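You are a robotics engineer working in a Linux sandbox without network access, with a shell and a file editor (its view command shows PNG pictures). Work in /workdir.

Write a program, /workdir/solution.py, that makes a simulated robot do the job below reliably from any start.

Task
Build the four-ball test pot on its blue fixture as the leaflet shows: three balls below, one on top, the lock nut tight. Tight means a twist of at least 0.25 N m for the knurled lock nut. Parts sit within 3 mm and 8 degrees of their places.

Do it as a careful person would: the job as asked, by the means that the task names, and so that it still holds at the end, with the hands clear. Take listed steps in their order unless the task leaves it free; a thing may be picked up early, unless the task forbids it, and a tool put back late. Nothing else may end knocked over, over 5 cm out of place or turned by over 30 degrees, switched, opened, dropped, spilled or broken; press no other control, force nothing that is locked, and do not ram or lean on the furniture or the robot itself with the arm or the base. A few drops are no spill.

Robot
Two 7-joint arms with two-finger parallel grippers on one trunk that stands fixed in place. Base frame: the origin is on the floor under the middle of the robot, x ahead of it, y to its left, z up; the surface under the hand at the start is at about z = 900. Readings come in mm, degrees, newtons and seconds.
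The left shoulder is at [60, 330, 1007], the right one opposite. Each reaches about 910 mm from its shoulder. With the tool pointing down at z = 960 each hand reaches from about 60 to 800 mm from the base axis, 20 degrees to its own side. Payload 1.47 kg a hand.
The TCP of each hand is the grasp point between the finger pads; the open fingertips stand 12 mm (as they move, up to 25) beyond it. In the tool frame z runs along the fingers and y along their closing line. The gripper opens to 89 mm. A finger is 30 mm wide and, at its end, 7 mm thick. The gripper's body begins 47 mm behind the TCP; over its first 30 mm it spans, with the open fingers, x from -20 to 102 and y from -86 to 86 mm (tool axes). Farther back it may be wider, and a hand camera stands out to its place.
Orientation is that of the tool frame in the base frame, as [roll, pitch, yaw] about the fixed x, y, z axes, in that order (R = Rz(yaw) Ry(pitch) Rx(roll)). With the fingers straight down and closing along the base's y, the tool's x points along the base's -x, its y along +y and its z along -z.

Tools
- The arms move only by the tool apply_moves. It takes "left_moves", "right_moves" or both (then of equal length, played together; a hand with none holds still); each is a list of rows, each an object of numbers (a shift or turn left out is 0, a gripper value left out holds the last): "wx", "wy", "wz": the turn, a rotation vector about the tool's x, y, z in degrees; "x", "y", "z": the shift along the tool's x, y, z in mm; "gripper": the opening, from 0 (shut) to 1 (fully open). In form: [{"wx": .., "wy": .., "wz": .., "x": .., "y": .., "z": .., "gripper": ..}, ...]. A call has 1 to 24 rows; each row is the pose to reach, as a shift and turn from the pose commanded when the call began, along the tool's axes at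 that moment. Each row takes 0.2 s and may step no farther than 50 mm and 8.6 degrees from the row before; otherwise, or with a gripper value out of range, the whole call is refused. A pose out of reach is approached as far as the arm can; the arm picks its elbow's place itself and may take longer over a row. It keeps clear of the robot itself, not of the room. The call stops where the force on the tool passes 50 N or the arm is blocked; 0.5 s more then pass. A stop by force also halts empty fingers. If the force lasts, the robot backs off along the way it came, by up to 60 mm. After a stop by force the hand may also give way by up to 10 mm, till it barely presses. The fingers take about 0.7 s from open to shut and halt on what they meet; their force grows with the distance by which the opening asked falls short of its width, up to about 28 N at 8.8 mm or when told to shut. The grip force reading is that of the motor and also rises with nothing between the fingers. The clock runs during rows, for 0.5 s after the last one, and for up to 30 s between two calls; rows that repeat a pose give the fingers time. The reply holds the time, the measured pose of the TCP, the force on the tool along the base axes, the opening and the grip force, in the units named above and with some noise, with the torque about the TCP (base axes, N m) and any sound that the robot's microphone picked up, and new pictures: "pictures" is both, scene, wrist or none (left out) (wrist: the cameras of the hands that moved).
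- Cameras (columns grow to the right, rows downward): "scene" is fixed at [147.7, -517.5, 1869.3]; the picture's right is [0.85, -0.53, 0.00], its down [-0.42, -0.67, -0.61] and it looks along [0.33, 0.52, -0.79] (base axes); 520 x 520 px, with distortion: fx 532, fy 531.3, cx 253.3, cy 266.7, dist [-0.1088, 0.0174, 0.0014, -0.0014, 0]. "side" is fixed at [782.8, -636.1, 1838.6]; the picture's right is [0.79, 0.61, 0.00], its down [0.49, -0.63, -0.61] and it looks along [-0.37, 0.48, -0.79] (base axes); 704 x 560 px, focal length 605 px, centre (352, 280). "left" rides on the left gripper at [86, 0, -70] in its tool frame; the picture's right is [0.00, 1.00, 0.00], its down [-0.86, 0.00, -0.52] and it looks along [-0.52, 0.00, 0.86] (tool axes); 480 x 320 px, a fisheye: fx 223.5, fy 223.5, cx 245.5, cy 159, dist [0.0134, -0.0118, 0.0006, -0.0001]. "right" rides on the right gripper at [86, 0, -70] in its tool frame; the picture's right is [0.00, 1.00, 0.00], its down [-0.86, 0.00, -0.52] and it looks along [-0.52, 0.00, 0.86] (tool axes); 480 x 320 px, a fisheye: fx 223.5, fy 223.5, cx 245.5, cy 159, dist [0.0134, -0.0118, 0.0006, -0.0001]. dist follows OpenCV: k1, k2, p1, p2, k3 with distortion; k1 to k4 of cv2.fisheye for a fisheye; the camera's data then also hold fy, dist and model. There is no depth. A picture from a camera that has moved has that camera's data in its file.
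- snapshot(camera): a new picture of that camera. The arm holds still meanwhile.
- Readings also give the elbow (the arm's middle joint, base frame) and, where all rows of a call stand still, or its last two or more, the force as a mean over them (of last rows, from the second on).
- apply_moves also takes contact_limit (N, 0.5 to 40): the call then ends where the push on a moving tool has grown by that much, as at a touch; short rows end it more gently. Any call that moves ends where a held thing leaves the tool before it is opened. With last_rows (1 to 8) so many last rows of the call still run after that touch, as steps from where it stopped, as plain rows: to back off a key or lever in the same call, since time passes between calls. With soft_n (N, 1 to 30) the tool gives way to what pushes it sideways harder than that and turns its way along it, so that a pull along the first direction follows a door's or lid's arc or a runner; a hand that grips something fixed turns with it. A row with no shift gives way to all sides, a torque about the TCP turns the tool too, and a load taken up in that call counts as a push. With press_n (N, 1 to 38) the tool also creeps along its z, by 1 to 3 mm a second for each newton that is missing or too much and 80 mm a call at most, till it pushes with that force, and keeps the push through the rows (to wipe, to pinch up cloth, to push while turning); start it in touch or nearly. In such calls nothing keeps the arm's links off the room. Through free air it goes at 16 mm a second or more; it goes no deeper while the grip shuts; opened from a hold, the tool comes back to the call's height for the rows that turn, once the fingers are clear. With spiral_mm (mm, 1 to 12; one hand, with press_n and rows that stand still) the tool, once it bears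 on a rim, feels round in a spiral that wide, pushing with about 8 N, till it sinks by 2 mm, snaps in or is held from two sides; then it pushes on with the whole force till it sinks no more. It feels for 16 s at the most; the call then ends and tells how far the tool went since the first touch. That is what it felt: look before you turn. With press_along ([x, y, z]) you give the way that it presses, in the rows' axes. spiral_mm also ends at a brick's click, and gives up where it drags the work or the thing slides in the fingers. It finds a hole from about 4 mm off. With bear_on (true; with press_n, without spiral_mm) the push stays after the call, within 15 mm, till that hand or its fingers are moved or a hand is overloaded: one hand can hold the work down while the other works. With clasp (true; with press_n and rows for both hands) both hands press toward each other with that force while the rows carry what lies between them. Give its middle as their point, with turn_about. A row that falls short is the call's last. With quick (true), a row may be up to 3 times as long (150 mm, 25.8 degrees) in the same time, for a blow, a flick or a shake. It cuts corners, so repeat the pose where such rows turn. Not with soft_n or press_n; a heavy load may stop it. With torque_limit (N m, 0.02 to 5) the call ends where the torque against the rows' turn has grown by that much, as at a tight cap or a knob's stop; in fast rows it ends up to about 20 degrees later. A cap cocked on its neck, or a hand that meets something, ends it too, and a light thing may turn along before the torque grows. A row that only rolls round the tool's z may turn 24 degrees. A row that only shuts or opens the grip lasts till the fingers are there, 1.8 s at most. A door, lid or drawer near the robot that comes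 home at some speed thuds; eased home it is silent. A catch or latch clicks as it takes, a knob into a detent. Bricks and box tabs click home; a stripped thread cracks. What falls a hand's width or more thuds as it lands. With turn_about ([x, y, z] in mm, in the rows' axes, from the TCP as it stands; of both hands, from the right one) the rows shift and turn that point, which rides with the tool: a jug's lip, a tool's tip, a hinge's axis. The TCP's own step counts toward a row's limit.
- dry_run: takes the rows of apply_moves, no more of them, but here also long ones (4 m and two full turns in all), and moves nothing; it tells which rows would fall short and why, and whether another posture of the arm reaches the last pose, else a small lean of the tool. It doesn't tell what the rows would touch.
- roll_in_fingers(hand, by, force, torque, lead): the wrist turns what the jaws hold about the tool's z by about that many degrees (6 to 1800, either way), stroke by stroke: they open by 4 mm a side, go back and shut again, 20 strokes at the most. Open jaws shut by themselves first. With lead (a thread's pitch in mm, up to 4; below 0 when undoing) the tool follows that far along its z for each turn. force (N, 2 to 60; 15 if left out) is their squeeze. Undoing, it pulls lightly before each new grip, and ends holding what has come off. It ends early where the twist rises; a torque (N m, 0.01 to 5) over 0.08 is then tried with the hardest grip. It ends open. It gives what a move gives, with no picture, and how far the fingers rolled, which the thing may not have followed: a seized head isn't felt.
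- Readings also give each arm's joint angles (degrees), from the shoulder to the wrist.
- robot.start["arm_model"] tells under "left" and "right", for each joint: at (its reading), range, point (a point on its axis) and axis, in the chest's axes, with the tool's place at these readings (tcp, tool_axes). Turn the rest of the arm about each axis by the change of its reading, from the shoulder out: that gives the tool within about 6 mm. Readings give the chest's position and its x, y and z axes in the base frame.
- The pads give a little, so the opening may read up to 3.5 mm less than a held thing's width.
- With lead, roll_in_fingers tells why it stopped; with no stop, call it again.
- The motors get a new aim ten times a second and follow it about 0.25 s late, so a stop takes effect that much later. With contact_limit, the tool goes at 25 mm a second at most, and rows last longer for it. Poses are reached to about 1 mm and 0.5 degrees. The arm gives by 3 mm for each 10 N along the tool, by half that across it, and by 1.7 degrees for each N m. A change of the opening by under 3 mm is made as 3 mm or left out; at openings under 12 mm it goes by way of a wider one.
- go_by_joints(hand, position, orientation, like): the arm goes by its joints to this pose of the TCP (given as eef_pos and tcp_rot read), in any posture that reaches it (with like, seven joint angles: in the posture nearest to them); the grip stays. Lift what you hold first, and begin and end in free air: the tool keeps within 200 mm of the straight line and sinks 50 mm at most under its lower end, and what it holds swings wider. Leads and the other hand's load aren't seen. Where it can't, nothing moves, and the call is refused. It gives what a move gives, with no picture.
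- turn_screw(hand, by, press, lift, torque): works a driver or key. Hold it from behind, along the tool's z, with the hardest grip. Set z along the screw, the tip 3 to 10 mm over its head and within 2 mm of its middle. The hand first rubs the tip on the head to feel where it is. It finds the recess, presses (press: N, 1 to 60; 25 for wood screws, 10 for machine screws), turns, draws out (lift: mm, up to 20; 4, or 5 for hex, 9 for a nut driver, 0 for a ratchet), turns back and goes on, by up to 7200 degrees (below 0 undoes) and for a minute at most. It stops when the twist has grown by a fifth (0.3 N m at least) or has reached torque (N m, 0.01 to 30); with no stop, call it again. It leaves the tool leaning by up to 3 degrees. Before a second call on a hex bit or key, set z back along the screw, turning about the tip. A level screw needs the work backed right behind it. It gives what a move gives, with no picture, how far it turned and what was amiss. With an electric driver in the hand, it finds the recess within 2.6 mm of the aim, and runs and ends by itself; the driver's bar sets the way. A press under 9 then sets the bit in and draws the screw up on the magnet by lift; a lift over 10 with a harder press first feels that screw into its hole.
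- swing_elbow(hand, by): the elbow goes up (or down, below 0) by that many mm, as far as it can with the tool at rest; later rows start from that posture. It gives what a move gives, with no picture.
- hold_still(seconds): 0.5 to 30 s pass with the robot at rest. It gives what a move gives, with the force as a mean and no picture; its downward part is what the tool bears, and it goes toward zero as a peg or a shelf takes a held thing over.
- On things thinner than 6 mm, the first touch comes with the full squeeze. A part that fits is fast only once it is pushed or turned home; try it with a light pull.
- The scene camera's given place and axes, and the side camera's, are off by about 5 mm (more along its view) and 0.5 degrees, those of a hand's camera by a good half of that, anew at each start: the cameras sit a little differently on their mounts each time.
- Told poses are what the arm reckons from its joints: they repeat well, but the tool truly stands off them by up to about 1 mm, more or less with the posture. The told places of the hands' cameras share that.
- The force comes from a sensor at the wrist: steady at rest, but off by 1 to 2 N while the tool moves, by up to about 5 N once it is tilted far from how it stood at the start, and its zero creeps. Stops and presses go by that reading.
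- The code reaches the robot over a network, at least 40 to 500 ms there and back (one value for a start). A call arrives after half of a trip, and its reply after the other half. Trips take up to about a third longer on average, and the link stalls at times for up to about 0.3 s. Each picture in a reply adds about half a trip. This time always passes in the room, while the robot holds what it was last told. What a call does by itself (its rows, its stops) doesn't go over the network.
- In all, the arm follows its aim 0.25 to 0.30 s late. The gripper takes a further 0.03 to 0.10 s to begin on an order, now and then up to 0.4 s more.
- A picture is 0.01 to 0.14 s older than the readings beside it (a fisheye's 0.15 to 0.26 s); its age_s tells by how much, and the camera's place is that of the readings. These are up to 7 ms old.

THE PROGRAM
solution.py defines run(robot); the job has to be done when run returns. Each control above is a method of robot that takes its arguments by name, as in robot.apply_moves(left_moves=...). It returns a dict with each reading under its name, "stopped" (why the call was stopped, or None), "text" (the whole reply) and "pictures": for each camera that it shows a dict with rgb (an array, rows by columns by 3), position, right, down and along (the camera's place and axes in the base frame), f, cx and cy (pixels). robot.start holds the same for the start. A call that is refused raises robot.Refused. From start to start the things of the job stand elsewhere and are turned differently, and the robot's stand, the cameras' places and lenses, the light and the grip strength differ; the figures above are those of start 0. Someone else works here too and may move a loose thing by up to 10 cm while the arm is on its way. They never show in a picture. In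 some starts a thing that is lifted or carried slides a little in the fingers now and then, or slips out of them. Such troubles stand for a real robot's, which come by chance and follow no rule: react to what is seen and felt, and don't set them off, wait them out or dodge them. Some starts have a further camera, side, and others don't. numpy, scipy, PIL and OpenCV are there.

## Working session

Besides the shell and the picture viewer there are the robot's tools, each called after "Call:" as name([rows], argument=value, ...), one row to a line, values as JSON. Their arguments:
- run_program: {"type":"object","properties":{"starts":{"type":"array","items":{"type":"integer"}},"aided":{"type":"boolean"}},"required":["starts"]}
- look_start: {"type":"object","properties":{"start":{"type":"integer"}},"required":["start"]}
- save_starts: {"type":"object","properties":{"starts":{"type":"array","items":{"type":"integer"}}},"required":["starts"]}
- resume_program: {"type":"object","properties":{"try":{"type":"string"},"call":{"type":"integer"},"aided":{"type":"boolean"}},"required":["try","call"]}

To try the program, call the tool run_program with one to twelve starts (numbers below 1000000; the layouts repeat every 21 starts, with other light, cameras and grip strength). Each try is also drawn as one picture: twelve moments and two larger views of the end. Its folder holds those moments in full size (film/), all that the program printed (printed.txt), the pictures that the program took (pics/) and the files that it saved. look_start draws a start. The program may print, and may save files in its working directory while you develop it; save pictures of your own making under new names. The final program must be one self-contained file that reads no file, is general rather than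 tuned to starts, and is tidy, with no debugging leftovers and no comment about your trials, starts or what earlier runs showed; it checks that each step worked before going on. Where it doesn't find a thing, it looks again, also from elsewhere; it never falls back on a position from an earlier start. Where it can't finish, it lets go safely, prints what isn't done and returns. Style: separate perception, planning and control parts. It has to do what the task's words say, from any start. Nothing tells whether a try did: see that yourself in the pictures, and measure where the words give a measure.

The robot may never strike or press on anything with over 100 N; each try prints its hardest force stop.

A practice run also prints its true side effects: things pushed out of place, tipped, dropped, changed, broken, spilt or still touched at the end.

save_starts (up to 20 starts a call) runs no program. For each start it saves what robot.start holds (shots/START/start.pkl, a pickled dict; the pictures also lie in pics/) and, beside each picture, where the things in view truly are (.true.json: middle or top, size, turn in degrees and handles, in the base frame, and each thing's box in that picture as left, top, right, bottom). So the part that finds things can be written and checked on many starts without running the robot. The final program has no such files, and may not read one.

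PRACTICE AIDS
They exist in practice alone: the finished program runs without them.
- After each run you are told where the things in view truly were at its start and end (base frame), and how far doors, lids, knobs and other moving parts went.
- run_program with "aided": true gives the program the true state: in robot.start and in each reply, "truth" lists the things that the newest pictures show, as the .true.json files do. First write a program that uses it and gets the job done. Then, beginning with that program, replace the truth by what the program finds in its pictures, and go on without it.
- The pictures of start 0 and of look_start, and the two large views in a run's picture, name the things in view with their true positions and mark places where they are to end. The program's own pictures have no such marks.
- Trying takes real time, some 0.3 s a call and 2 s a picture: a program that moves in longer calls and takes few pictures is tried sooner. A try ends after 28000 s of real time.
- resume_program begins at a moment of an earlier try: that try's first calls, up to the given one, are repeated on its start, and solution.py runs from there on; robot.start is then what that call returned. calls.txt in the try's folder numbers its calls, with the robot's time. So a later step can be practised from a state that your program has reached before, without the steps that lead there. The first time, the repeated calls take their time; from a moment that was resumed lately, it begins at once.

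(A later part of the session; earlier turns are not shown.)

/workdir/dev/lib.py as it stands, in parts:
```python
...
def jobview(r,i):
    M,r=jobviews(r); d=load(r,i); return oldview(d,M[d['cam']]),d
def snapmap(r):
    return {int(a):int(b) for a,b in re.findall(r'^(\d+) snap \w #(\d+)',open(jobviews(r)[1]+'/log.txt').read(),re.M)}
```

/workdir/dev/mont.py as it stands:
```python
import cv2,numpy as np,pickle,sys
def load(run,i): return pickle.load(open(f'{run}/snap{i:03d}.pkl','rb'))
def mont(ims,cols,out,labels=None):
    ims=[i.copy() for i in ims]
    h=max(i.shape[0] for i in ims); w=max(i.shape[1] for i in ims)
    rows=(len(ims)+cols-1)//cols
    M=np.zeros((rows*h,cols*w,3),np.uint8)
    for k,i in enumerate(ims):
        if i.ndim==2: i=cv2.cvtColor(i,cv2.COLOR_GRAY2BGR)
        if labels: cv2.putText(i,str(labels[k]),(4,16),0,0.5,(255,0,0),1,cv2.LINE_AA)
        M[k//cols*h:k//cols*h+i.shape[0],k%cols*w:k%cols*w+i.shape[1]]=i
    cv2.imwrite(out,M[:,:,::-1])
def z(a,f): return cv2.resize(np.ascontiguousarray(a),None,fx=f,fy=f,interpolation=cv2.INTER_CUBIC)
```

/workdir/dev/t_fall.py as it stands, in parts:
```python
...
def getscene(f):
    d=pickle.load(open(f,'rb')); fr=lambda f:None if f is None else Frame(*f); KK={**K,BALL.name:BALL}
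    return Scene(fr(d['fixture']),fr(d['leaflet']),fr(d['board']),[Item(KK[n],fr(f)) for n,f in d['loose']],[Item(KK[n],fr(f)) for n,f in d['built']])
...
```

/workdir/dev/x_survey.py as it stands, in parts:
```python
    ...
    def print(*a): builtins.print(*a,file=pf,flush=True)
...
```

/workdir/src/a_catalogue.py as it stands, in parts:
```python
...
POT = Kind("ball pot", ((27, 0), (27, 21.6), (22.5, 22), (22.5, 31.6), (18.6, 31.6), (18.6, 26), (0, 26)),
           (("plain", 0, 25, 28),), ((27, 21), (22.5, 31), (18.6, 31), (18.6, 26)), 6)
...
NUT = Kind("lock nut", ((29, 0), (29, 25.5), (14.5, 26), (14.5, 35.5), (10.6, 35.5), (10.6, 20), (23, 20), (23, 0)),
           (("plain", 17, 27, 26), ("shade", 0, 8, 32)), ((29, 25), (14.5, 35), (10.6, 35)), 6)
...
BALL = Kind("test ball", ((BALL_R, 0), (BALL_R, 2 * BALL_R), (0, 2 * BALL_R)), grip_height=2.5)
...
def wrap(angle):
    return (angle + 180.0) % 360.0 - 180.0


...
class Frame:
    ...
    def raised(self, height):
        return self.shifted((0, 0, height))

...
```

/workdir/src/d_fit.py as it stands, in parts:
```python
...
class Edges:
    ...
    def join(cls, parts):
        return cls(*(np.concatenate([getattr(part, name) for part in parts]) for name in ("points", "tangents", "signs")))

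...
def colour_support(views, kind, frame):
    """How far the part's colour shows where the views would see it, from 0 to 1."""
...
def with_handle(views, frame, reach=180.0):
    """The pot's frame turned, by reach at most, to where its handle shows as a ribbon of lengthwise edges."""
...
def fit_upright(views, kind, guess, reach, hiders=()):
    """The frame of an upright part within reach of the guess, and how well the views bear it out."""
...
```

Call:
run_program(starts=[71,72,73,74,75,76,77,78], aided=true)

```text
start 71: the program ran to its end; ended at 546 s after 269 calls; force stops 0; side effects: none; picture: runs/022_start71/film.png
truly, at the start (base frame, mm): bronze thrust disc middle [264.0, 190.0, 904.0], turned 12.0 degrees; steel ball pot middle [571.0, 442.0, 916.0], turned 135.0 degrees; black ball cup middle [682.0, 176.0, 906.0], turned 15.0 degrees; steel test ball middle [528.0, 178.0, 906.0], turned -95.0 degrees; steel test ball middle [523.0, -8.0, 906.0], turned 32.0 degrees; steel test ball middle [573.0, -1.0, 906.0], turned 156.0 degrees; steel test ball middle [724.0, 43.0, 906.0], turned 20.0 degrees; brass clamp ring middle [621.0, -219.0, 905.0], turned -162.0 degrees; black ball chuck middle [393.0, -73.0, 923.0], turned -88.0 degrees; green splash collar middle [786.0, -85.0, 906.0], turned 74.0 degrees; knurled lock nut middle [652.0, -102.0, 918.0], turned -38.0 degrees; ball board middle [490.0, -100.0, 908.0], turned -90.0 degrees
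truly, at the end (base frame, mm): bronze thrust disc middle [590.0, 120.0, 916.0], turned -16.0 degrees; steel ball pot middle [590.0, 88.0, 937.0], turned -89.0 degrees; black ball cup middle [589.0, 120.0, 953.0], turned -23.0 degrees; brass clamp ring middle [589.0, 120.0, 960.0], turned -139.0 degrees; black ball chuck middle [590.0, 120.0, 992.0], turned -59.0 degrees; green splash collar middle [590.0, 120.0, 976.0], turned 99.0 degrees; knurled lock nut middle [589.0, 120.0, 962.0], turned -22.0 degrees; pressure gauge middle [495.0, 680.0, 930.0], turned -90.0 degrees; copper gasket middle [495.0, 738.0, 917.0], turned -90.0 degrees; peg board middle [495.0, 750.0, 911.0], turned -90.0 degrees
The test pot is built and its lock nut is tight.
clock 546.2

start 72: the program ran to its end; ended at 1084 s after 495 calls; force stops 0; side effects: none; picture: runs/022_start72/film.png
truly, at the start (base frame, mm): bronze thrust disc middle [689.0, 257.0, 904.0], turned -89.0 degrees; steel ball pot middle [662.0, 396.0, 916.0], turned -14.0 degrees; black ball cup middle [482.0, 247.0, 906.0], turned 147.0 degrees; steel test ball middle [393.0, 144.0, 906.0], turned 38.0 degrees; steel test ball middle [780.0, -19.0, 906.0], turned 143.0 degrees; steel test ball middle [542.0, 247.0, 906.0], turned 107.0 degrees; steel test ball middle [472.0, 186.0, 906.0], turned -32.0 degrees; brass clamp ring middle [561.0, -120.0, 905.0], turned 80.0 degrees; black ball chuck middle [500.0, 135.0, 923.0], turned -116.0 degrees; green splash collar middle [776.0, -149.0, 906.0], turned 10.0 degrees; knurled lock nut middle [613.0, -231.0, 918.0], turned 75.0 degrees; ball board middle [490.0, -50.0, 908.0], turned -90.0 degrees
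truly, at the end (base frame, mm): bronze thrust disc middle [590.0, 170.0, 916.0], turned -68.0 degrees; steel ball pot middle [591.0, 137.0, 937.0], turned -90.0 degrees; black ball cup middle [590.0, 170.0, 953.0], turned 142.0 degrees; steel test ball middle [587.0, 176.0, 957.0], turned 43.0 degrees; steel test ball middle [590.0, 170.0, 967.0], turned 151.0 degrees; steel test ball middle [597.0, 170.0, 957.0], turned 93.0 degrees; steel test ball middle [587.0, 164.0, 957.0], turned -36.0 degrees; brass clamp ring middle [590.0, 170.0, 960.0], turned 99.0 degrees; black ball chuck middle [590.0, 171.0, 992.0], turned -108.0 degrees; green splash collar middle [590.0, 170.0, 976.0], turned 41.0 degrees; knurled lock nut middle [590.0, 170.0, 962.0], turned 117.0 degrees; pressure gauge middle [495.0, 730.0, 930.0], turned -90.0 degrees
Trouble: the ball pot is not in its place.
Trouble: the ball pot is not in its place.
Trouble: the ball pot is not in its place.
Trouble: the ball pot is not in its place.
The test pot is built and its lock nut is tight.
clock 1083.7

start 73: the program ran to its end; ended at 566 s after 283 calls; force stops 0; side effects: none; picture: runs/022_start73/film.png
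truly, at the start (base frame, mm): bronze thrust disc middle [541.0, 118.0, 904.0], turned -33.0 degrees; steel ball pot middle [593.0, 280.0, 916.0], turned 121.0 degrees; black ball cup middle [693.0, -5.0, 906.0], turned -169.0 degrees; steel test ball middle [601.0, -101.0, 906.0], turned -21.0 degrees; steel test ball middle [521.0, 142.0, 906.0], turned -28.0 degrees; steel test ball middle [660.0, -355.0, 906.0], turned 53.0 degrees; steel test ball middle [676.0, -293.0, 906.0], turned 137.0 degrees; brass clamp ring middle [668.0, 164.0, 905.0], turned -101.0 degrees; black ball chuck middle [747.0, -184.0, 923.0], turned 75.0 degrees; green splash collar middle [388.0, 62.0, 906.0], turned 41.0 degrees; knurled lock nut middle [667.0, -149.0, 918.0], turned -5.0 degrees; ball board middle [490.0, -200.0, 908.0], turned -90.0 degrees
truly, at the end (base frame, mm): bronze thrust disc middle [590.0, 20.0, 916.0], turned -40.0 degrees; steel ball pot middle [590.0, -13.0, 937.0], turned -89.0 degrees; black ball cup middle [590.0, 19.0, 953.0], turned -159.0 degrees; steel test ball middle [590.0, 19.0, 968.0], turned -74.0 degrees; steel test ball middle [586.0, 25.0, 957.0], turned -41.0 degrees; steel test ball middle [586.0, 13.0, 957.0], turned 83.0 degrees; steel test ball middle [597.0, 19.0, 957.0], turned 164.0 degrees; brass clamp ring middle [590.0, 19.0, 960.0], turned -118.0 degrees; black ball chuck middle [590.0, 21.0, 992.0], turned 90.0 degrees; green splash collar middle [590.0, 19.0, 976.0], turned 50.0 degrees; knurled lock nut middle [590.0, 20.0, 962.0], turned 11.0 degrees; pressure gauge middle [495.0, 580.0, 930.0], turned -90.0 degrees; peg board middle [495.0, 650.0, 911.0], turned -90.0 degrees; ball board middle [490.0, -200.0,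 908.0], turned -90.0 degrees; steel vessel head middle [610.0, 640.0, 925.0], turned -96.0 degrees
Trouble: the ball chuck has slipped from the fingers.
Trouble: the ball chuck has slipped from the fingers.
The test pot is built and its lock nut is tight.
clock 565.8

start 74: the program ran to its end; ended at 610 s after 309 calls; force stops 0; side effects: none; picture: runs/022_start74/film.png
truly, at the start (base frame, mm): bronze thrust disc middle [665.0, 4.0, 904.0], turned 20.0 degrees; steel ball pot middle [619.0, 484.0, 916.0], turned 40.0 degrees; black ball cup middle [629.0, 268.0, 906.0], turned -35.0 degrees; steel test ball middle [476.0, -183.0, 906.0], turned 162.0 degrees; steel test ball middle [671.0, -134.0, 906.0], turned 12.0 degrees; steel test ball middle [547.0, 237.0, 906.0], turned -121.0 degrees; steel test ball middle [560.0, -30.0, 906.0], turned -139.0 degrees; brass clamp ring middle [434.0, 246.0, 905.0], turned 172.0 degrees; black ball chuck middle [491.0, 85.0, 923.0], turned -172.0 degrees; green splash collar middle [766.0, 0.0, 906.0], turned -11.0 degrees; knurled lock nut middle [846.0, -17.0, 918.0], turned 89.0 degrees; ball board middle [490.0, -50.0, 908.0], turned -90.0 degrees
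truly, at the end (base frame, mm): bronze thrust disc middle [590.0, 170.0, 916.0], turned 31.0 degrees; steel ball pot middle [590.0, 137.0, 937.0], turned -90.0 degrees; black ball cup middle [590.0, 169.0, 953.0], turned -66.0 degrees; steel test ball middle [586.0, 164.0, 957.0], turned 176.0 degrees; steel test ball middle [590.0, 170.0, 967.0], turned 40.0 degrees; steel test ball middle [587.0, 176.0, 957.0], turned -143.0 degrees; brass clamp ring middle [590.0, 170.0, 960.0], turned 161.0 degrees; black ball chuck middle [590.0, 171.0, 992.0], turned -159.0 degrees; green splash collar middle [590.0, 170.0, 976.0], turned 18.0 degrees; knurled lock nut middle [590.0, 170.0, 962.0], turned 102.0 degrees; pressure gauge middle [495.0, 730.0, 930.0], turned -90.0 degrees
Trouble: the ball pot has slipped from the fingers.
The test pot is built and its lock nut is tight.
clock 609.9

start 75: the program ran to its end; ended at 838 s after 454 calls; force stops 0; side effects: none; picture: runs/022_start75/film.png
truly, at the start (base frame, mm): bronze thrust disc middle [494.0, 33.0, 904.0], turned 160.0 degrees; steel ball pot middle [547.0, 264.0, 916.0], turned 48.0 degrees; black ball cup middle [646.0, 356.0, 906.0], turned 1.0 degrees; steel test ball middle [430.0, -141.0, 906.0], turned -174.0 degrees; steel test ball middle [396.0, 87.0, 906.0], turned 163.0 degrees; steel test ball middle [554.0, -167.0, 906.0], turned 175.0 degrees; steel test ball middle [614.0, -216.0, 906.0], turned 162.0 degrees; brass clamp ring middle [553.0, -243.0, 905.0], turned 49.0 degrees; black ball chuck middle [703.0, 76.0, 923.0], turned 129.0 degrees; green splash collar middle [582.0, -63.0, 906.0], turned -25.0 degrees; knurled lock nut middle [728.0, -80.0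, 918.0], turned -164.0 degrees; ball board middle [490.0, -100.0, 908.0], turned -90.0 degrees
truly, at the end (base frame, mm): bronze thrust disc middle [590.0, 119.0, 916.0], turned 169.0 degrees; steel ball pot middle [591.0, 87.0, 937.0], turned -90.0 degrees; black ball cup middle [590.0, 120.0, 953.0], turned 24.0 degrees; steel test ball middle [587.0, 127.0, 957.0], turned -55.0 degrees; steel test ball middle [590.0, 120.0, 967.0], turned -179.0 degrees; steel test ball middle [585.0, 115.0, 957.0], turned -72.0 degrees; steel test ball middle [597.0, 119.0, 957.0], turned -148.0 degrees; brass clamp ring middle [590.0, 120.0, 960.0], turned 70.0 degrees; black ball chuck middle [591.0, 122.0, 992.0], turned 127.0 degrees; green splash collar middle [590.0, 120.0, 976.0], turned -10.0 degrees; knurled lock nut middle [590.0, 120.0, 962.0], turned -151.0 degrees; pressure gauge middle [495.0, 680.0, 930.0], turned -90.0 degrees; peg board middle [495.0, 750.0, 911.0], turned -90.0 degrees
Trouble: the thrust disc is not where it was.
Trouble: the fingers did not get the test ball.
Trouble: the ball cup has slipped from the fingers.
Trouble: no hand can take the test ball.
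Trouble: the fingers did not get the test ball.
Trouble: the fingers did not get the test ball.
Trouble: the fingers did not get the test ball.
Trouble: the fingers did not get the test ball.
Trouble: the fingers did not get the test ball.
Trouble: the fingers met something on their way to the test ball.
The test pot is built and its lock nut is tight.
clock 837.6

start 76: the program ran to its end; ended at 729 s after 334 calls; force stops 0; side effects: none; picture: runs/022_start76/film.png
truly, at the start (base frame, mm): bronze thrust disc middle [510.0, 86.0, 904.0], turned 13.0 degrees; steel ball pot middle [671.0, 151.0, 916.0], turned 58.0 degrees; black ball cup middle [489.0, -45.0, 906.0], turned 80.0 degrees; steel test ball middle [460.0, -329.0, 906.0], turned 146.0 degrees; steel test ball middle [652.0, -383.0, 906.0], turned -110.0 degrees; steel test ball middle [756.0, -278.0, 906.0], turned -21.0 degrees; steel test ball middle [710.0, -132.0, 906.0], turned -115.0 degrees; brass clamp ring middle [700.0, -307.0, 905.0], turned -86.0 degrees; black ball chuck middle [599.0, -434.0, 923.0], turned 4.0 degrees; green splash collar middle [826.0, -217.0, 906.0], turned 125.0 degrees; knurled lock nut middle [407.0, -101.0, 918.0], turned -9.0 degrees; ball board middle [540.0, -250.0, 908.0], turned -90.0 degrees
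truly, at the end (base frame, mm): bronze thrust disc middle [640.0, -30.0, 916.0], turned 7.0 degrees; steel ball pot middle [640.0, -63.0, 937.0], turned -89.0 degrees; black ball cup middle [639.0, -30.0, 953.0], turned 111.0 degrees; steel test ball middle [637.0, -23.0, 957.0], turned -63.0 degrees; steel test ball middle [639.0, -29.0, 967.0], turned -6.0 degrees; steel test ball middle [646.0, -31.0, 957.0], turned -43.0 degrees; brass clamp ring middle [639.0, -29.0, 960.0], turned -67.0 degrees; black ball chuck middle [641.0, -30.0, 992.0], turned 42.0 degrees; green splash collar middle [639.0, -30.0, 976.0], turned 132.0 degrees; knurled lock nut middle [640.0, -30.0, 962.0], turned -13.0 degrees; pressure gauge middle [545.0, 530.0, 930.0], turned -90.0 degrees; peg board middle [545.0, 600.0, 911.0], turned -90.0 degrees; ball board middle [540.0, -250.0, 908.0], turned -90.0 degrees
Trouble: the thrust disc has slipped from the fingers.
Trouble: the lock nut has slipped from the fingers.
The test pot is built and its lock nut is tight.
clock 728.9

start 77: the program ran to its end; ended at 547 s after 269 calls; force stops 0; side effects: none; picture: runs/022_start77/film.png
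truly, at the start (base frame, mm): bronze thrust disc middle [560.0, 235.0, 904.0], turned -10.0 degrees; steel ball pot middle [641.0, 131.0, 916.0], turned 139.0 degrees; black ball cup middle [409.0, -1.0, 906.0], turned 124.0 degrees; steel test ball middle [809.0, -239.0, 906.0], turned -56.0 degrees; steel test ball middle [680.0, -174.0, 906.0], turned -129.0 degrees; steel test ball middle [634.0, -219.0, 906.0], turned -158.0 degrees; steel test ball middle [506.0, -383.0, 906.0], turned 32.0 degrees; brass clamp ring middle [477.0, -181.0, 905.0], turned 169.0 degrees; black ball chuck middle [661.0, -289.0, 923.0], turned 95.0 degrees; green splash collar middle [728.0, -90.0, 906.0], turned 142.0 degrees; knurled lock nut middle [499.0, -47.0, 918.0], turned -169.0 degrees; ball board middle [540.0, -250.0, 908.0], turned -90.0 degrees
truly, at the end (base frame, mm): bronze thrust disc middle [640.0, -30.0, 916.0], turned -31.0 degrees; steel ball pot middle [640.0, -63.0, 937.0], turned -89.0 degrees; black ball cup middle [640.0, -30.0, 953.0], turned 88.0 degrees; steel test ball middle [647.0, -31.0, 957.0], turned -135.0 degrees; brass clamp ring middle [640.0, -31.0, 960.0], turned 172.0 degrees; black ball chuck middle [641.0, -29.0, 992.0], turned 117.0 degrees; green splash collar middle [640.0, -31.0, 976.0], turned 150.0 degrees; knurled lock nut middle [640.0, -30.0, 962.0], turned -176.0 degrees; pressure gauge middle [545.0, 530.0, 930.0], turned -90.0 degrees; copper gasket middle [545.0, 588.0, 917.0], turned -90.0 degrees; peg board middle [545.0, 600.0, 911.0], turned -90.0 degrees; ball board middle [540.0, -250.0, 908.0], turned -90.0 degrees
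The test pot is built and its lock nut is tight.
clock 547.1

start 78: the program ran to its end; ended at 592 s after 288 calls; force stops 0; side effects: none; picture: runs/022_start78/film.png
truly, at the start (base frame, mm): bronze thrust disc middle [488.0, 253.0, 904.0], turned 21.0 degrees; steel ball pot middle [681.0, 252.0, 916.0], turned 108.0 degrees; black ball cup middle [572.0, 183.0, 906.0], turned 155.0 degrees; steel test ball middle [404.0, 135.0, 906.0], turned -106.0 degrees; steel test ball middle [678.0, -243.0, 906.0], turned -19.0 degrees; steel test ball middle [686.0, -143.0, 906.0], turned -75.0 degrees; steel test ball middle [647.0, -211.0, 906.0], turned 55.0 degrees; brass clamp ring middle [319.0, -50.0, 905.0], turned 56.0 degrees; black ball chuck middle [649.0, -112.0, 923.0], turned -4.0 degrees; green splash collar middle [820.0, -158.0, 906.0], turned -30.0 degrees; knurled lock nut middle [694.0, 107.0, 918.0], turned 83.0 degrees; ball board middle [490.0, -150.0, 908.0], turned -90.0 degrees
truly, at the end (base frame, mm): bronze thrust disc middle [590.0, 70.0, 916.0], turned 5.0 degrees; steel ball pot middle [590.0, 38.0, 937.0], turned -89.0 degrees; black ball cup middle [590.0, 70.0, 953.0], turned 145.0 degrees; steel test ball middle [587.0, 77.0, 957.0], turned -108.0 degrees; steel test ball middle [597.0, 70.0, 957.0], turned 3.0 degrees; steel test ball middle [590.0, 71.0, 967.0], turned -43.0 degrees; steel test ball middle [586.0, 65.0, 957.0], turned 75.0 degrees; brass clamp ring middle [590.0, 71.0, 960.0], turned 130.0 degrees; black ball chuck middle [590.0, 70.0, 992.0], turned 13.0 degrees; green splash collar middle [590.0, 70.0, 976.0], turned 0.0 degrees; knurled lock nut middle [590.0, 70.0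, 962.0], turned 90.0 degrees; pressure gauge middle [495.0, 630.0, 930.0], turned -90.0 degrees; copper gasket middle [495.0, 688.0, 917.0], turned -90.0 degrees; peg board middle [495.0, 700.0, 911.0], turned -90.0 degrees; ball board middle [490.0, -150.0, 908.0], turned -90.0 degrees
Trouble: the clamp ring has slipped from the fingers.
The test pot is built and its lock nut is tight.
clock 591.7
```

```bash
cd /workdir && grep -h '#' runs/022_start72/log.txt | grep -v snap | cut -c1-220 | head -70
```

```text
    # ADV built 0 checked 0 call 0
    # calibrate right [-0.99  1.03  0.54 -0.23  0.08  0.1 ] [589.77 169.65 900.02] -90.07
    # calibrate left [ 0.74 -0.3   2.68  0.01  0.15  0.06] [589.59 170.12 900.  ] -90.08
    # locate_parts ring[ 561. -120.] disc[688. 257.] collar[ 776. -149.] cup[481. 247.] nut[ 613. -232.] chuck[500. 134.] pot[630. 404.]
    # locate_balls 0.59[470. 191. 900.] 0.50[780. -18. 900.] 0.49[392. 149. 900.] 0.44[540. 252. 900.] 0.21[559. 142. 912.] 0.21[557. 205. 912.]
    # ADV built 0 checked 0 call 45
    # relocate thrust disc [688.46 257.36 900.  ] -> [688.37 257.25 900.  ] yaw 0.0 true-est [ 0.63 -0.25  0.  ] tilt 0
    # refit_load thrust disc [ 0.    0.   24.62] -> [ 0.   -0.   24.62] tilt 0.1 yaw -17.0 true-est [ 1.13  0.45 -0.58] tilt 0
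    # ADV built 1 checked 0 call 60
    # stack disc[ 1. -0. 16.]
    # is_seated thrust disc True
    # ADV built 1 checked 1 call 62
    # relocate ball pot [629.98 404.02 900.  ] -> [629.79 403.82 900.  ] yaw -14.5 true-est [0.67 0.04 0.  ] tilt 0 yaw -14.0
    # refit_load ball pot [ 0.    0.   27.97] -> [ 0.    0.   27.97] tilt 0.2 yaw -90.3 true-est [ 0.7  -0.15  0.77] tilt 0 yaw -90.0
    # ADV built 2 checked 1 call 76
    # stack disc[ 1. -0. 16.] pot[  0. -33.  37.]
    # is_seated ball pot False
    # TROUBLE the ball pot is not in its place [589.59 170.12 900.  ]
    # ADV built 1 checked 0 call 78
    # stack disc[ 1. -0. 16.] pot[  0. -33.  37.]
    # stack disc[ 1. -0. 16.] pot[  0. -33.  37.]
    # stack disc[ 1. -0. 16.] pot[  0. -33.  37.]
    # locate_parts cup[481. 247.] chuck[500. 135.]
    # fit_fallen ball pot near [489. 241. 924.] s0.14 mid [488.82 240.08 915.8 ] T0 true [590.0, 137.0, 937.0]T0
    # fit_fallen ball pot near [589. 169. 944.] s0.32 mid [589.77 169.82 937.07] T2 true [590.0, 137.0, 937.0]T0
    # fit_fallen ball pot near [757. 341. 944.] s0.36 mid [761.84 352.88 966.29] T103 true [590.0, 137.0, 937.0]T0
    # fit_fallen ball pot near [569. 141. 924.] s0.14 mid [577.24 129.55 940.39] T87 true [590.0, 137.0, 937.0]T0
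    # fit_fallen ball pot near [762. 353. 966.] s0.10 mid [761.95 343.09 972.15] T100 true [590.0, 137.0, 937.0]T0
    # stack disc[ 1. -0. 16.] pot[  0. -33.  37.]
    # stack disc[ 1. -0. 16.] pot[  0. -33.  37.]
    # stack disc[ 1. -0. 16.] pot[  0. -33.  37.]
    # fit_fallen ball pot near [590. 170. 937.] s0.25 mid [589.87 169.66 941.5 ] T13 true [590.0, 137.0, 937.0]T0
    # locate_balls 0.60[469. 191. 900.] 0.51[540. 252. 900.] 0.30[456. 254. 900.] 0.30[586. 111. 912.] 0.28[471. 270. 900.] 0.26[576. 197. 912.]
    # ADV built 1 checked 0 call 102
    # plan_any_grasp ball pot T13 left az-37 lean0->-10.0 gap70 cost15
    # stack disc[ 1. -0. 16.] pot[  0. -33.  37.]
    # relocate ball pot [591.23 166.5  926.08] -> [594.21 160.09 926.08] yaw -86.1 true-est [-4.21  9.41 -5.08] tilt 0 yaw -90.0
    # ADV built 1 checked 0 call 114
    # stack disc[ 0. -0. 16.]
    # is_seated thrust disc True
    # ADV built 1 checked 1 call 116
    # relocate ball pot [600.25 -19.95 900.  ] -> [592.4  -19.74 900.  ] yaw -36.1 true-est [ 1.43 -0.49  0.  ] tilt 0 yaw -47.0
    # refit_load ball pot [ 0.    0.   27.97] -> [ 0.    0.   27.97] tilt 0.1 yaw -101.2 true-est [-0.45 -0.4   0.17] tilt 0 yaw -101.0
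    # ADV built 2 checked 1 call 132
    # stack disc[ 0. -0. 16.] pot[  0. -33.  37.]
    # is_seated ball pot False
    # TROUBLE the ball pot is not in its place [589.59 170.12 900.  ]
    # ADV built 1 checked 0 call 134
    # stack disc[ 0. -0. 16.] pot[  0. -33.  37.]
    # stack disc[ 0. -0. 16.] pot[  0. -33.  37.]
    # stack disc[ 0. -0. 16.] pot[  0. -33.  37.]
    # locate_parts cup[481. 247.] chuck[500. 135.]
    # fit_fallen ball pot near [493. 241. 924.] s0.13 mid [488.56 239.93 915.8 ] T0 true [590.0, 137.0, 937.0]T0
    # fit_fallen ball pot near [589. 169. 944.] s0.32 mid [590.28 169.82 936.74] T2 true [590.0, 137.0, 937.0]T0
    # fit_fallen ball pot near [757. 341. 944.] s0.36 mid [761.58 353.39 966.41] T103 true [590.0, 137.0, 937.0]T0
    # fit_fallen ball pot near [765. 321. 964.] s0.24 mid [753.9  330.81 955.81] T104 true [590.0, 137.0, 937.0]T0
    # fit_fallen ball pot near [762. 353. 966.] s0.11 mid [761.23 342.58 972.32] T100 true [590.0, 137.0, 937.0]T0
    # stack disc[ 0. -0. 16.] pot[  0. -33.  37.]
    # stack disc[ 0. -0. 16.] pot[  0. -33.  37.]
    # stack disc[ 0. -0. 16.] pot[  0. -33.  37.]
    # fit_fallen ball pot near [590. 170. 937.] s0.29 mid [590.48 169.44 936.86] T3 true [590.0, 137.0, 937.0]T0
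    # locate_balls 0.51[469. 191. 900.] 0.47[540. 252. 900.] 0.31[577. 196. 912.] 0.30[457. 255. 900.] 0.27[466. 267. 900.] 0.24[459. 239. 900.]
    # ADV built 1 checked 0 call 158
    # plan_any_grasp ball pot T3 left az-44 lean-0->-5.0 gap70 cost15
    # stack disc[ 0. -0. 16.] pot[  0. -33.  37.]
    # relocate ball pot [590.93 168.69 921.08] -> [590.5  168.79 921.08] yaw -91.3 true-est [ 0.07  0.71 -0.08] tilt 0 yaw -91.0
    # ADV built 1 checked 0 call 170
    # stack disc[ 0. -0. 16.]
    # is_seated thrust disc True
    # ADV built 1 checked 1 call 173
```

```bash
cd /workdir && grep -h '#' runs/022_start75/log.txt | grep -v snap | cut -c1-260 | head -110
```

```text
    # ADV built 0 checked 0 call 0
    # calibrate right [-0.33  1.33  1.55 -0.02  0.2  -0.11] [588.79 120.29 900.01] -90.09
    # calibrate left [ 0.16  1.7   2.55 -0.05 -0.04 -0.24] [589.14 119.03 899.96] -90.35
    # locate_parts ring[ 552. -242.] disc[493.  32.] collar[580. -63.] cup[647. 354.] nut[726. -79.] pot[525. 241.] chuck[703.  74.]
    # locate_balls 0.60[ 428. -139.  900.] 0.47[ 550. -166.  900.] 0.46[392.  90. 900.] 0.46[ 612. -214.  900.] 0.29[624. 350. 900.] 0.25[634. 376. 900.]
    # ADV built 0 checked 0 call 45
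    # relocate thrust disc [492.72  32.44 900.  ] -> None
    # TROUBLE the thrust disc is not where it was [492.72  32.44 900.  ]
    # ADV built 0 checked 0 call 48
    # locate_parts disc[498. 116.] collar[581. -63.]
    # locate_balls 0.67[ 433. -139.  909.] 0.39[392.  92. 900.] 0.30[564.  92. 912.] 0.28[641. 162. 900.] 0.25[639. 105. 900.] 0.24[638.  90. 900.]
    # ADV built 0 checked 0 call 60
    # plan_any_grasp test ball T0 right az30 lean0->0.0 gap29 cost12
    # relocate test ball [ 433. -139.  909.] -> [ 433. -138.  909.] yaw 0.0 true-est [-3.  -3.  -9.5] tilt 0
    # TROUBLE the fingers did not get the test ball [ 432.9 -137.9  935.7]
    # ADV built 0 checked 0 call 67
    # locate_parts ring[ 552. -243.]
    # locate_balls 0.83[ 431. -146.  900.] 0.79[ 552. -165.  900.] 0.19[477. -26. 909.] 0.17[464. -44. 900.] 0.17[495. -25. 909.] 0.15[ 462. -167.  900.]
    # ADV built 0 checked 0 call 79
    # relocate thrust disc [498.18 115.8  900.  ] -> [497.79 116.23 900.  ] yaw 0.0 true-est [ 1.21 -0.23  0.  ] tilt 0
    # refit_load thrust disc [ 0.    0.   24.62] -> [ 0.    0.   24.62] tilt 0.1 yaw -21.8 true-est [0.62 0.34 0.02] tilt 0
    # ADV built 1 checked 0 call 93
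    # stack disc[ 1.  1. 16.]
    # is_seated thrust disc True
    # ADV built 1 checked 1 call 95
    # relocate ball pot [525.3  240.98 900.  ] -> [525.06 239.64 900.  ] yaw 46.5 true-est [0.19 0.21 0.  ] tilt 0 yaw 48.0
    # refit_load ball pot [ 0.    0.   27.97] -> [-0.    0.   27.97] tilt 0.2 yaw -88.8 true-est [ 0.01  1.28 -1.13] tilt 0 yaw -88.0
    # ADV built 2 checked 1 call 109
    # stack disc[ 1.  1. 16.] pot[  1. -31.  37.]
    # is_seated ball pot True
    # ADV built 2 checked 2 call 111
    # relocate ball cup [646.72 354.34 900.  ] -> [646.53 355.5  900.  ] yaw 0.0 true-est [-0.53  0.5   0.  ] tilt 0
    # TROUBLE the ball cup has slipped from the fingers [646.1 355.2 955.5]
    # ADV built 2 checked 2 call 119
    # locate_parts cup[645. 356.]
    # hollowness 0.818
    # fit_fallen ball cup near [649. 354. 910.] s0.38 mid [645.58 355.35 905.75] T0 true [646.0, 356.0, 906.0]T0
    # hollowness 0.707
    # fit_fallen ball cup near [629. 358. 910.] s0.34 mid [645.07 355.4  906.03] T4 true [646.0, 356.0, 906.0]T0
    # hollowness 0.773
    # fit_fallen ball cup near [645. 374. 910.] s0.35 mid [645.06 355.28 905.75] T0 true [646.0, 356.0, 906.0]T0
    # hollowness 0.077
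    # fit_fallen ball cup near [781. 194. 964.] s0.26 mid [777.07 204.34 958.32] T80 true [646.0, 356.0, 906.0]T0
    # hollowness 0.997
    # fit_fallen ball cup near [646. 355. 906.] s0.41 mid [645.66 355.09 905.75] T0 true [646.0, 356.0, 906.0]T0
    # locate_balls 0.26[579.  63. 912.] 0.24[641. 379. 900.] 0.23[628. 371. 900.] 0.23[802. 472. 900.] 0.23[622. 355. 900.] 0.21[629. 338. 900.]
    # ADV built 2 checked 2 call 139
    # plan_any_grasp None
    # TROUBLE no hand can take the test ball [578.98  63.03 911.6 ]
    # ADV built 2 checked 1 call 139
    # stack disc[ 1.  1. 16.] pot[  1. -31.  37.]
    # stack disc[ 1.  1. 16.] pot[  1. -31.  37.]
    # stack disc[ 1.  1. 16.] pot[  1. -31.  37.]
    # locate_parts collar[581. -64.] chuck[704.  73.]
    # locate_balls 0.65[ 556. -162.  909.] 0.46[394.  91. 900.] 0.32[587.  53. 912.] 0.26[692.  85. 900.] 0.24[688.  76. 900.] 0.24[539. 138. 900.]
    # ADV built 2 checked 1 call 151
    # plan_any_grasp test ball T0 right az15 lean0->0.0 gap29 cost14
    # relocate test ball [ 556. -162.  909.] -> [ 556.5 -163.   909. ] yaw 0.0 true-est [-2.5 -4.  -9.5] tilt 0
    # TROUBLE the fingers did not get the test ball [ 556.5 -163.   936. ]
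    # ADV built 2 checked 1 call 158
    # locate_parts ring[ 552. -242.] collar[580. -62.]
    # locate_balls 0.86[ 613. -214.  900.] 0.76[ 553. -170.  900.] 0.60[ 430. -144.  900.] 0.37[586.  72. 912.] 0.36[596.  60. 912.] 0.35[572.  61. 912.]
    # ADV built 2 checked 1 call 170
    # plan_any_grasp test ball T0 left az270 lean0->0.0 gap29 cost17
    # stack disc[ 1.  1. 16.] pot[  1. -31.  37.]
    # relocate test ball [585.98  72.03 911.6 ] -> [587.98  76.03 911.6 ] yaw 0.0 true-est [-191.98   10.97  -12.1 ] tilt 0
    # TROUBLE the fingers did not get the test ball [587.6  75.9 940.1]
    # ADV built 2 checked 1 call 177
    # stack disc[ 1.  1. 16.] pot[ -0. -31.  37.]
    # stack disc[ 1.  1. 16.] pot[ -0. -31.  37.]
    # stack disc[ 1.  1. 16.] pot[ -0. -31.  37.]
    # stack disc[ 1.  1. 16.] pot[ -0. -31.  37.]
    # locate_parts collar[580. -64.] chuck[703.  73.]
    # locate_balls 0.29[586.  52. 912.] 0.28[712.  96. 900.] 0.26[689.  80. 900.] 0.26[541. 107. 900.] 0.25[689.  60. 900.] 0.25[719.  75. 900.]
    # ADV built 2 checked 1 call 189
    # plan_any_grasp test ball T0 left az270 lean0->0.0 gap29 cost45
    # stack disc[ 1.  1. 16.] pot[ -0. -31.  37.]
    # relocate test ball [585.98  52.03 911.6 ] -> [579.98  57.03 911.6 ] yaw 0.0 true-est [-183.98   29.97  -12.1 ] tilt 0
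    # TROUBLE the fingers did not get the test ball [588.5  69.7 940.1]
    # ADV built 2 checked 1 call 195
    # stack disc[ 1.  1. 16.] pot[ -0. -31.  37.]
    # stack disc[ 1.  1. 16.] pot[ -0. -31.  37.]
    # stack disc[ 1.  1. 16.] pot[ -0. -31.  37.]
    # locate_parts collar[580. -64.] chuck[703.  75.]
    # locate_balls 0.60[ 557. -166.  909.] 0.27[687.  68. 900.] 0.26[712.  99. 900.] 0.26[540. 113. 900.] 0.26[464. -25. 900.] 0.25[692.  87. 900.]
    # ADV built 2 checked 1 call 208
    # plan_any_grasp test ball T0 right az45 lean0->0.0 gap29 cost15
    # relocate test ball [ 557. -166.  909.] -> [ 557.5 -167.   909. ] yaw 0.0 true-est [-2.5 -5.  -9.5] tilt 48
    # TROUBLE the fingers did not get the test ball [ 557.4 -166.4  935.6]
    # ADV built 2 checked 1 call 215
    # locate_parts ring[ 552. -243.] collar[580. -62.]
    # locate_balls 0.85[ 612. -215.  900.] 0.85[ 558. -176.  900.] 0.64[ 431. -144.  900.] 0.46[595.  61. 912.] 0.44[583.  87. 912.] 0.34[571.  60. 912.]
    # ADV built 2 checked 1 call 227
    # plan_any_grasp test ball T0 left az270 lean0->0.0 gap29 cost69
    # stack disc[ 1.  1. 16.] pot[ -0. -31.  37.]
    # relocate test ball [594.98  61.03 911.6 ] -> [599.98  57.03 911.6 ] yaw 0.0 true-est [-203.98   29.97  -12.1 ] tilt 0
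    # TROUBLE the fingers did not get the test ball [590.2  62.8 939.5]
    # ADV built 2 checked 1 call 234
    # stack disc[ 1.  1. 16.] pot[  2. -32.  37.]
    # stack disc[ 1.  1. 16.] pot[  2. -32.  37.]
    # stack disc[ 1.  1. 16.] pot[  2. -32.  37.]
    # locate_parts collar[580. -64.] chuck[703.  75.]
    # locate_balls 0.29[540. 115. 900.] 0.27[588.  54. 912.] 0.26[692.  89. 900.] 0.26[713. 100. 900.] 0.25[689.  65. 900.] 0.25[719.  79. 900.]
    # ADV built 2 checked 1 call 247
    # stack disc[ 1.  1. 16.] pot[  2. -32.  37.]
    # is_seated ball pot True
    # ADV built 2 checked 2 call 249
    # relocate ball cup [645.66 355.09 900.  ] -> [645.79 356.03 900.  ] yaw 0.0 true-est [ 0.21 -0.03  0.  ] tilt 0
    # refit_load ball cup [ 0.    0.   29.26] -> [ 0.    0.   29.26] tilt 0.1 yaw -21.7 true-est [ 0.25  0.58 -0.14] tilt 0
    # ADV built 3 checked 2 call 263
```

```bash
cd /workdir && cat > dev/t_seat.py <<'EOF'
from lib import *
from t_fall import getscene,draw
# every is_seated call of the given runs: its measures
def calls(r):
    sm=snapmap(r); last=None; adv=None
    for l in open(r+'/log.txt'):
        m=re.match(r'(\d+) snap',l)
        if m: last=int(m.group(1))
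        m=re.search(r'ADV built \d+ checked \d+ call (\d+)',l)
        if m: adv=int(m.group(1))
        if '# is_seated' in l: yield sm[last],adv,l.split()[-1]
if __name__=='__main__':
  R={}; ims=[];lab=[]
  for r in sorted(glob.glob('runs/'+sys.argv[1])):
    for n,adv,res in calls(r):
        v,d=jobview(r,n); sc=getscene(f'{r}/state{adv}.pkl'); item=sc.built[-1]
        hiders=[(o.kind,o.frame) for o in sc.built[:-1] if o.kind is not BALL]
        fs=[fit_upright([v],item.kind,item.frame.raised(z),3,hiders) for z in ((0,6) if item.kind is NUT else (0,))]
        f,shown=max(fs,key=lambda f:f[1]); sw=wrap(with_handle([v],f,60).yaw-f.yaw) if item.kind is POT else 0
        R.setdefault(item.kind.name,[]).append(f"{r[-2:]}:{shown:.2f}/{colour_support([v],item.kind,f):.2f}"+(f"/{sw:.0f}" if sw else ''))
        if res=='False': ims.append(zoom(v.rgb.astype(np.uint8),2)); lab.append(f'{r[-2:]} {n}')
  for k,v in R.items(): print(k,' '.join(v))
  if ims: mont(ims[:4],2,'v/a.png',lab)
EOF
python3 dev/t_seat.py '02[02]_*'
```

```text
thrust disc 42:0.59/0.99 43:0.58/0.98 44:0.59/0.99 45:0.64/0.99 46:0.60/0.99 47:0.55/0.98 48:0.64/0.99 49:0.61/0.99 71:0.58/0.99 72:0.56/0.98 72:0.53/0.98 72:0.57/0.99 72:0.58/0.99 72:0.57/0.99 73:0.55/0.99 74:0.59/0.98 75:0.58/0.99 76:0.57/0.99 77:0.61/0.99 78:0.59/0.99
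ball pot 42:0.61/0.57/0 43:0.61/0.58 44:0.60/0.59/-30 45:0.60/0.58 46:0.53/0.58/-0 47:0.62/0.58/-0 48:0.61/0.59/-29 49:0.59/0.58/0 71:0.58/0.60/0 72:0.60/0.58/-60 72:0.59/0.59/-60 72:0.59/0.58/-60 72:0.60/0.58/-60 72:0.60/0.59 73:0.59/0.58 74:0.62/0.57/0 75:0.60/0.58 75:0.52/0.55 76:0.61/0.59/0 77:0.64/0.57/0 78:0.57/0.60
ball cup 42:0.47/0.99 43:0.42/0.99 44:0.43/0.99 45:0.42/0.99 46:0.48/0.98 47:0.46/0.99 48:0.47/0.99 49:0.45/0.99 71:0.44/0.99 72:0.43/0.99 73:0.49/0.97 74:0.56/0.99 75:0.41/1.00 76:0.44/0.98 77:0.43/0.99 78:0.52/0.99
clamp ring 42:0.64/0.99 43:0.66/0.99 44:0.62/0.99 45:0.65/0.99 46:0.62/0.99 47:0.65/0.99 48:0.67/0.99 49:0.65/0.99 71:0.66/0.99 72:0.64/0.99 73:0.66/0.99 74:0.59/0.98 75:0.61/0.99 75:0.63/0.99 76:0.66/0.99 77:0.58/0.98 78:0.63/1.00
lock nut 42:0.52/0.47 43:0.60/0.45 44:0.55/0.53 45:0.60/0.43 46:0.61/0.48 47:0.58/0.38 48:0.61/0.44 49:0.51/0.40 71:0.51/0.46 71:0.53/0.47 72:0.47/0.46 72:0.49/0.49 73:0.60/0.38 73:0.65/0.41 74:0.55/0.38 74:0.58/0.39 75:0.44/0.41 75:0.54/0.41 76:0.56/0.37 76:0.58/0.39 77:0.59/0.43 77:0.62/0.48 78:0.50/0.53 78:0.52/0.57
splash collar 42:0.57/0.98 43:0.56/0.97 44:0.52/0.98 45:0.51/0.97 46:0.54/0.98 47:0.56/0.98 48:0.56/0.96 49:0.55/0.97 71:0.47/0.98 72:0.52/0.98 73:0.50/0.96 74:0.51/0.98 75:0.52/0.98 76:0.52/0.98 77:0.54/0.98 78:0.54/0.97
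ball chuck 42:0.37/0.43 43:0.47/0.43 44:0.40/0.52 45:0.54/0.36 46:0.46/0.48 47:0.43/0.52 48:0.25/0.53 49:0.47/0.46 71:0.48/0.50 72:0.30/0.29 73:0.50/0.39 74:0.47/0.51 75:0.37/0.36 76:0.46/0.38 77:0.38/0.56 78:0.47/0.47
```

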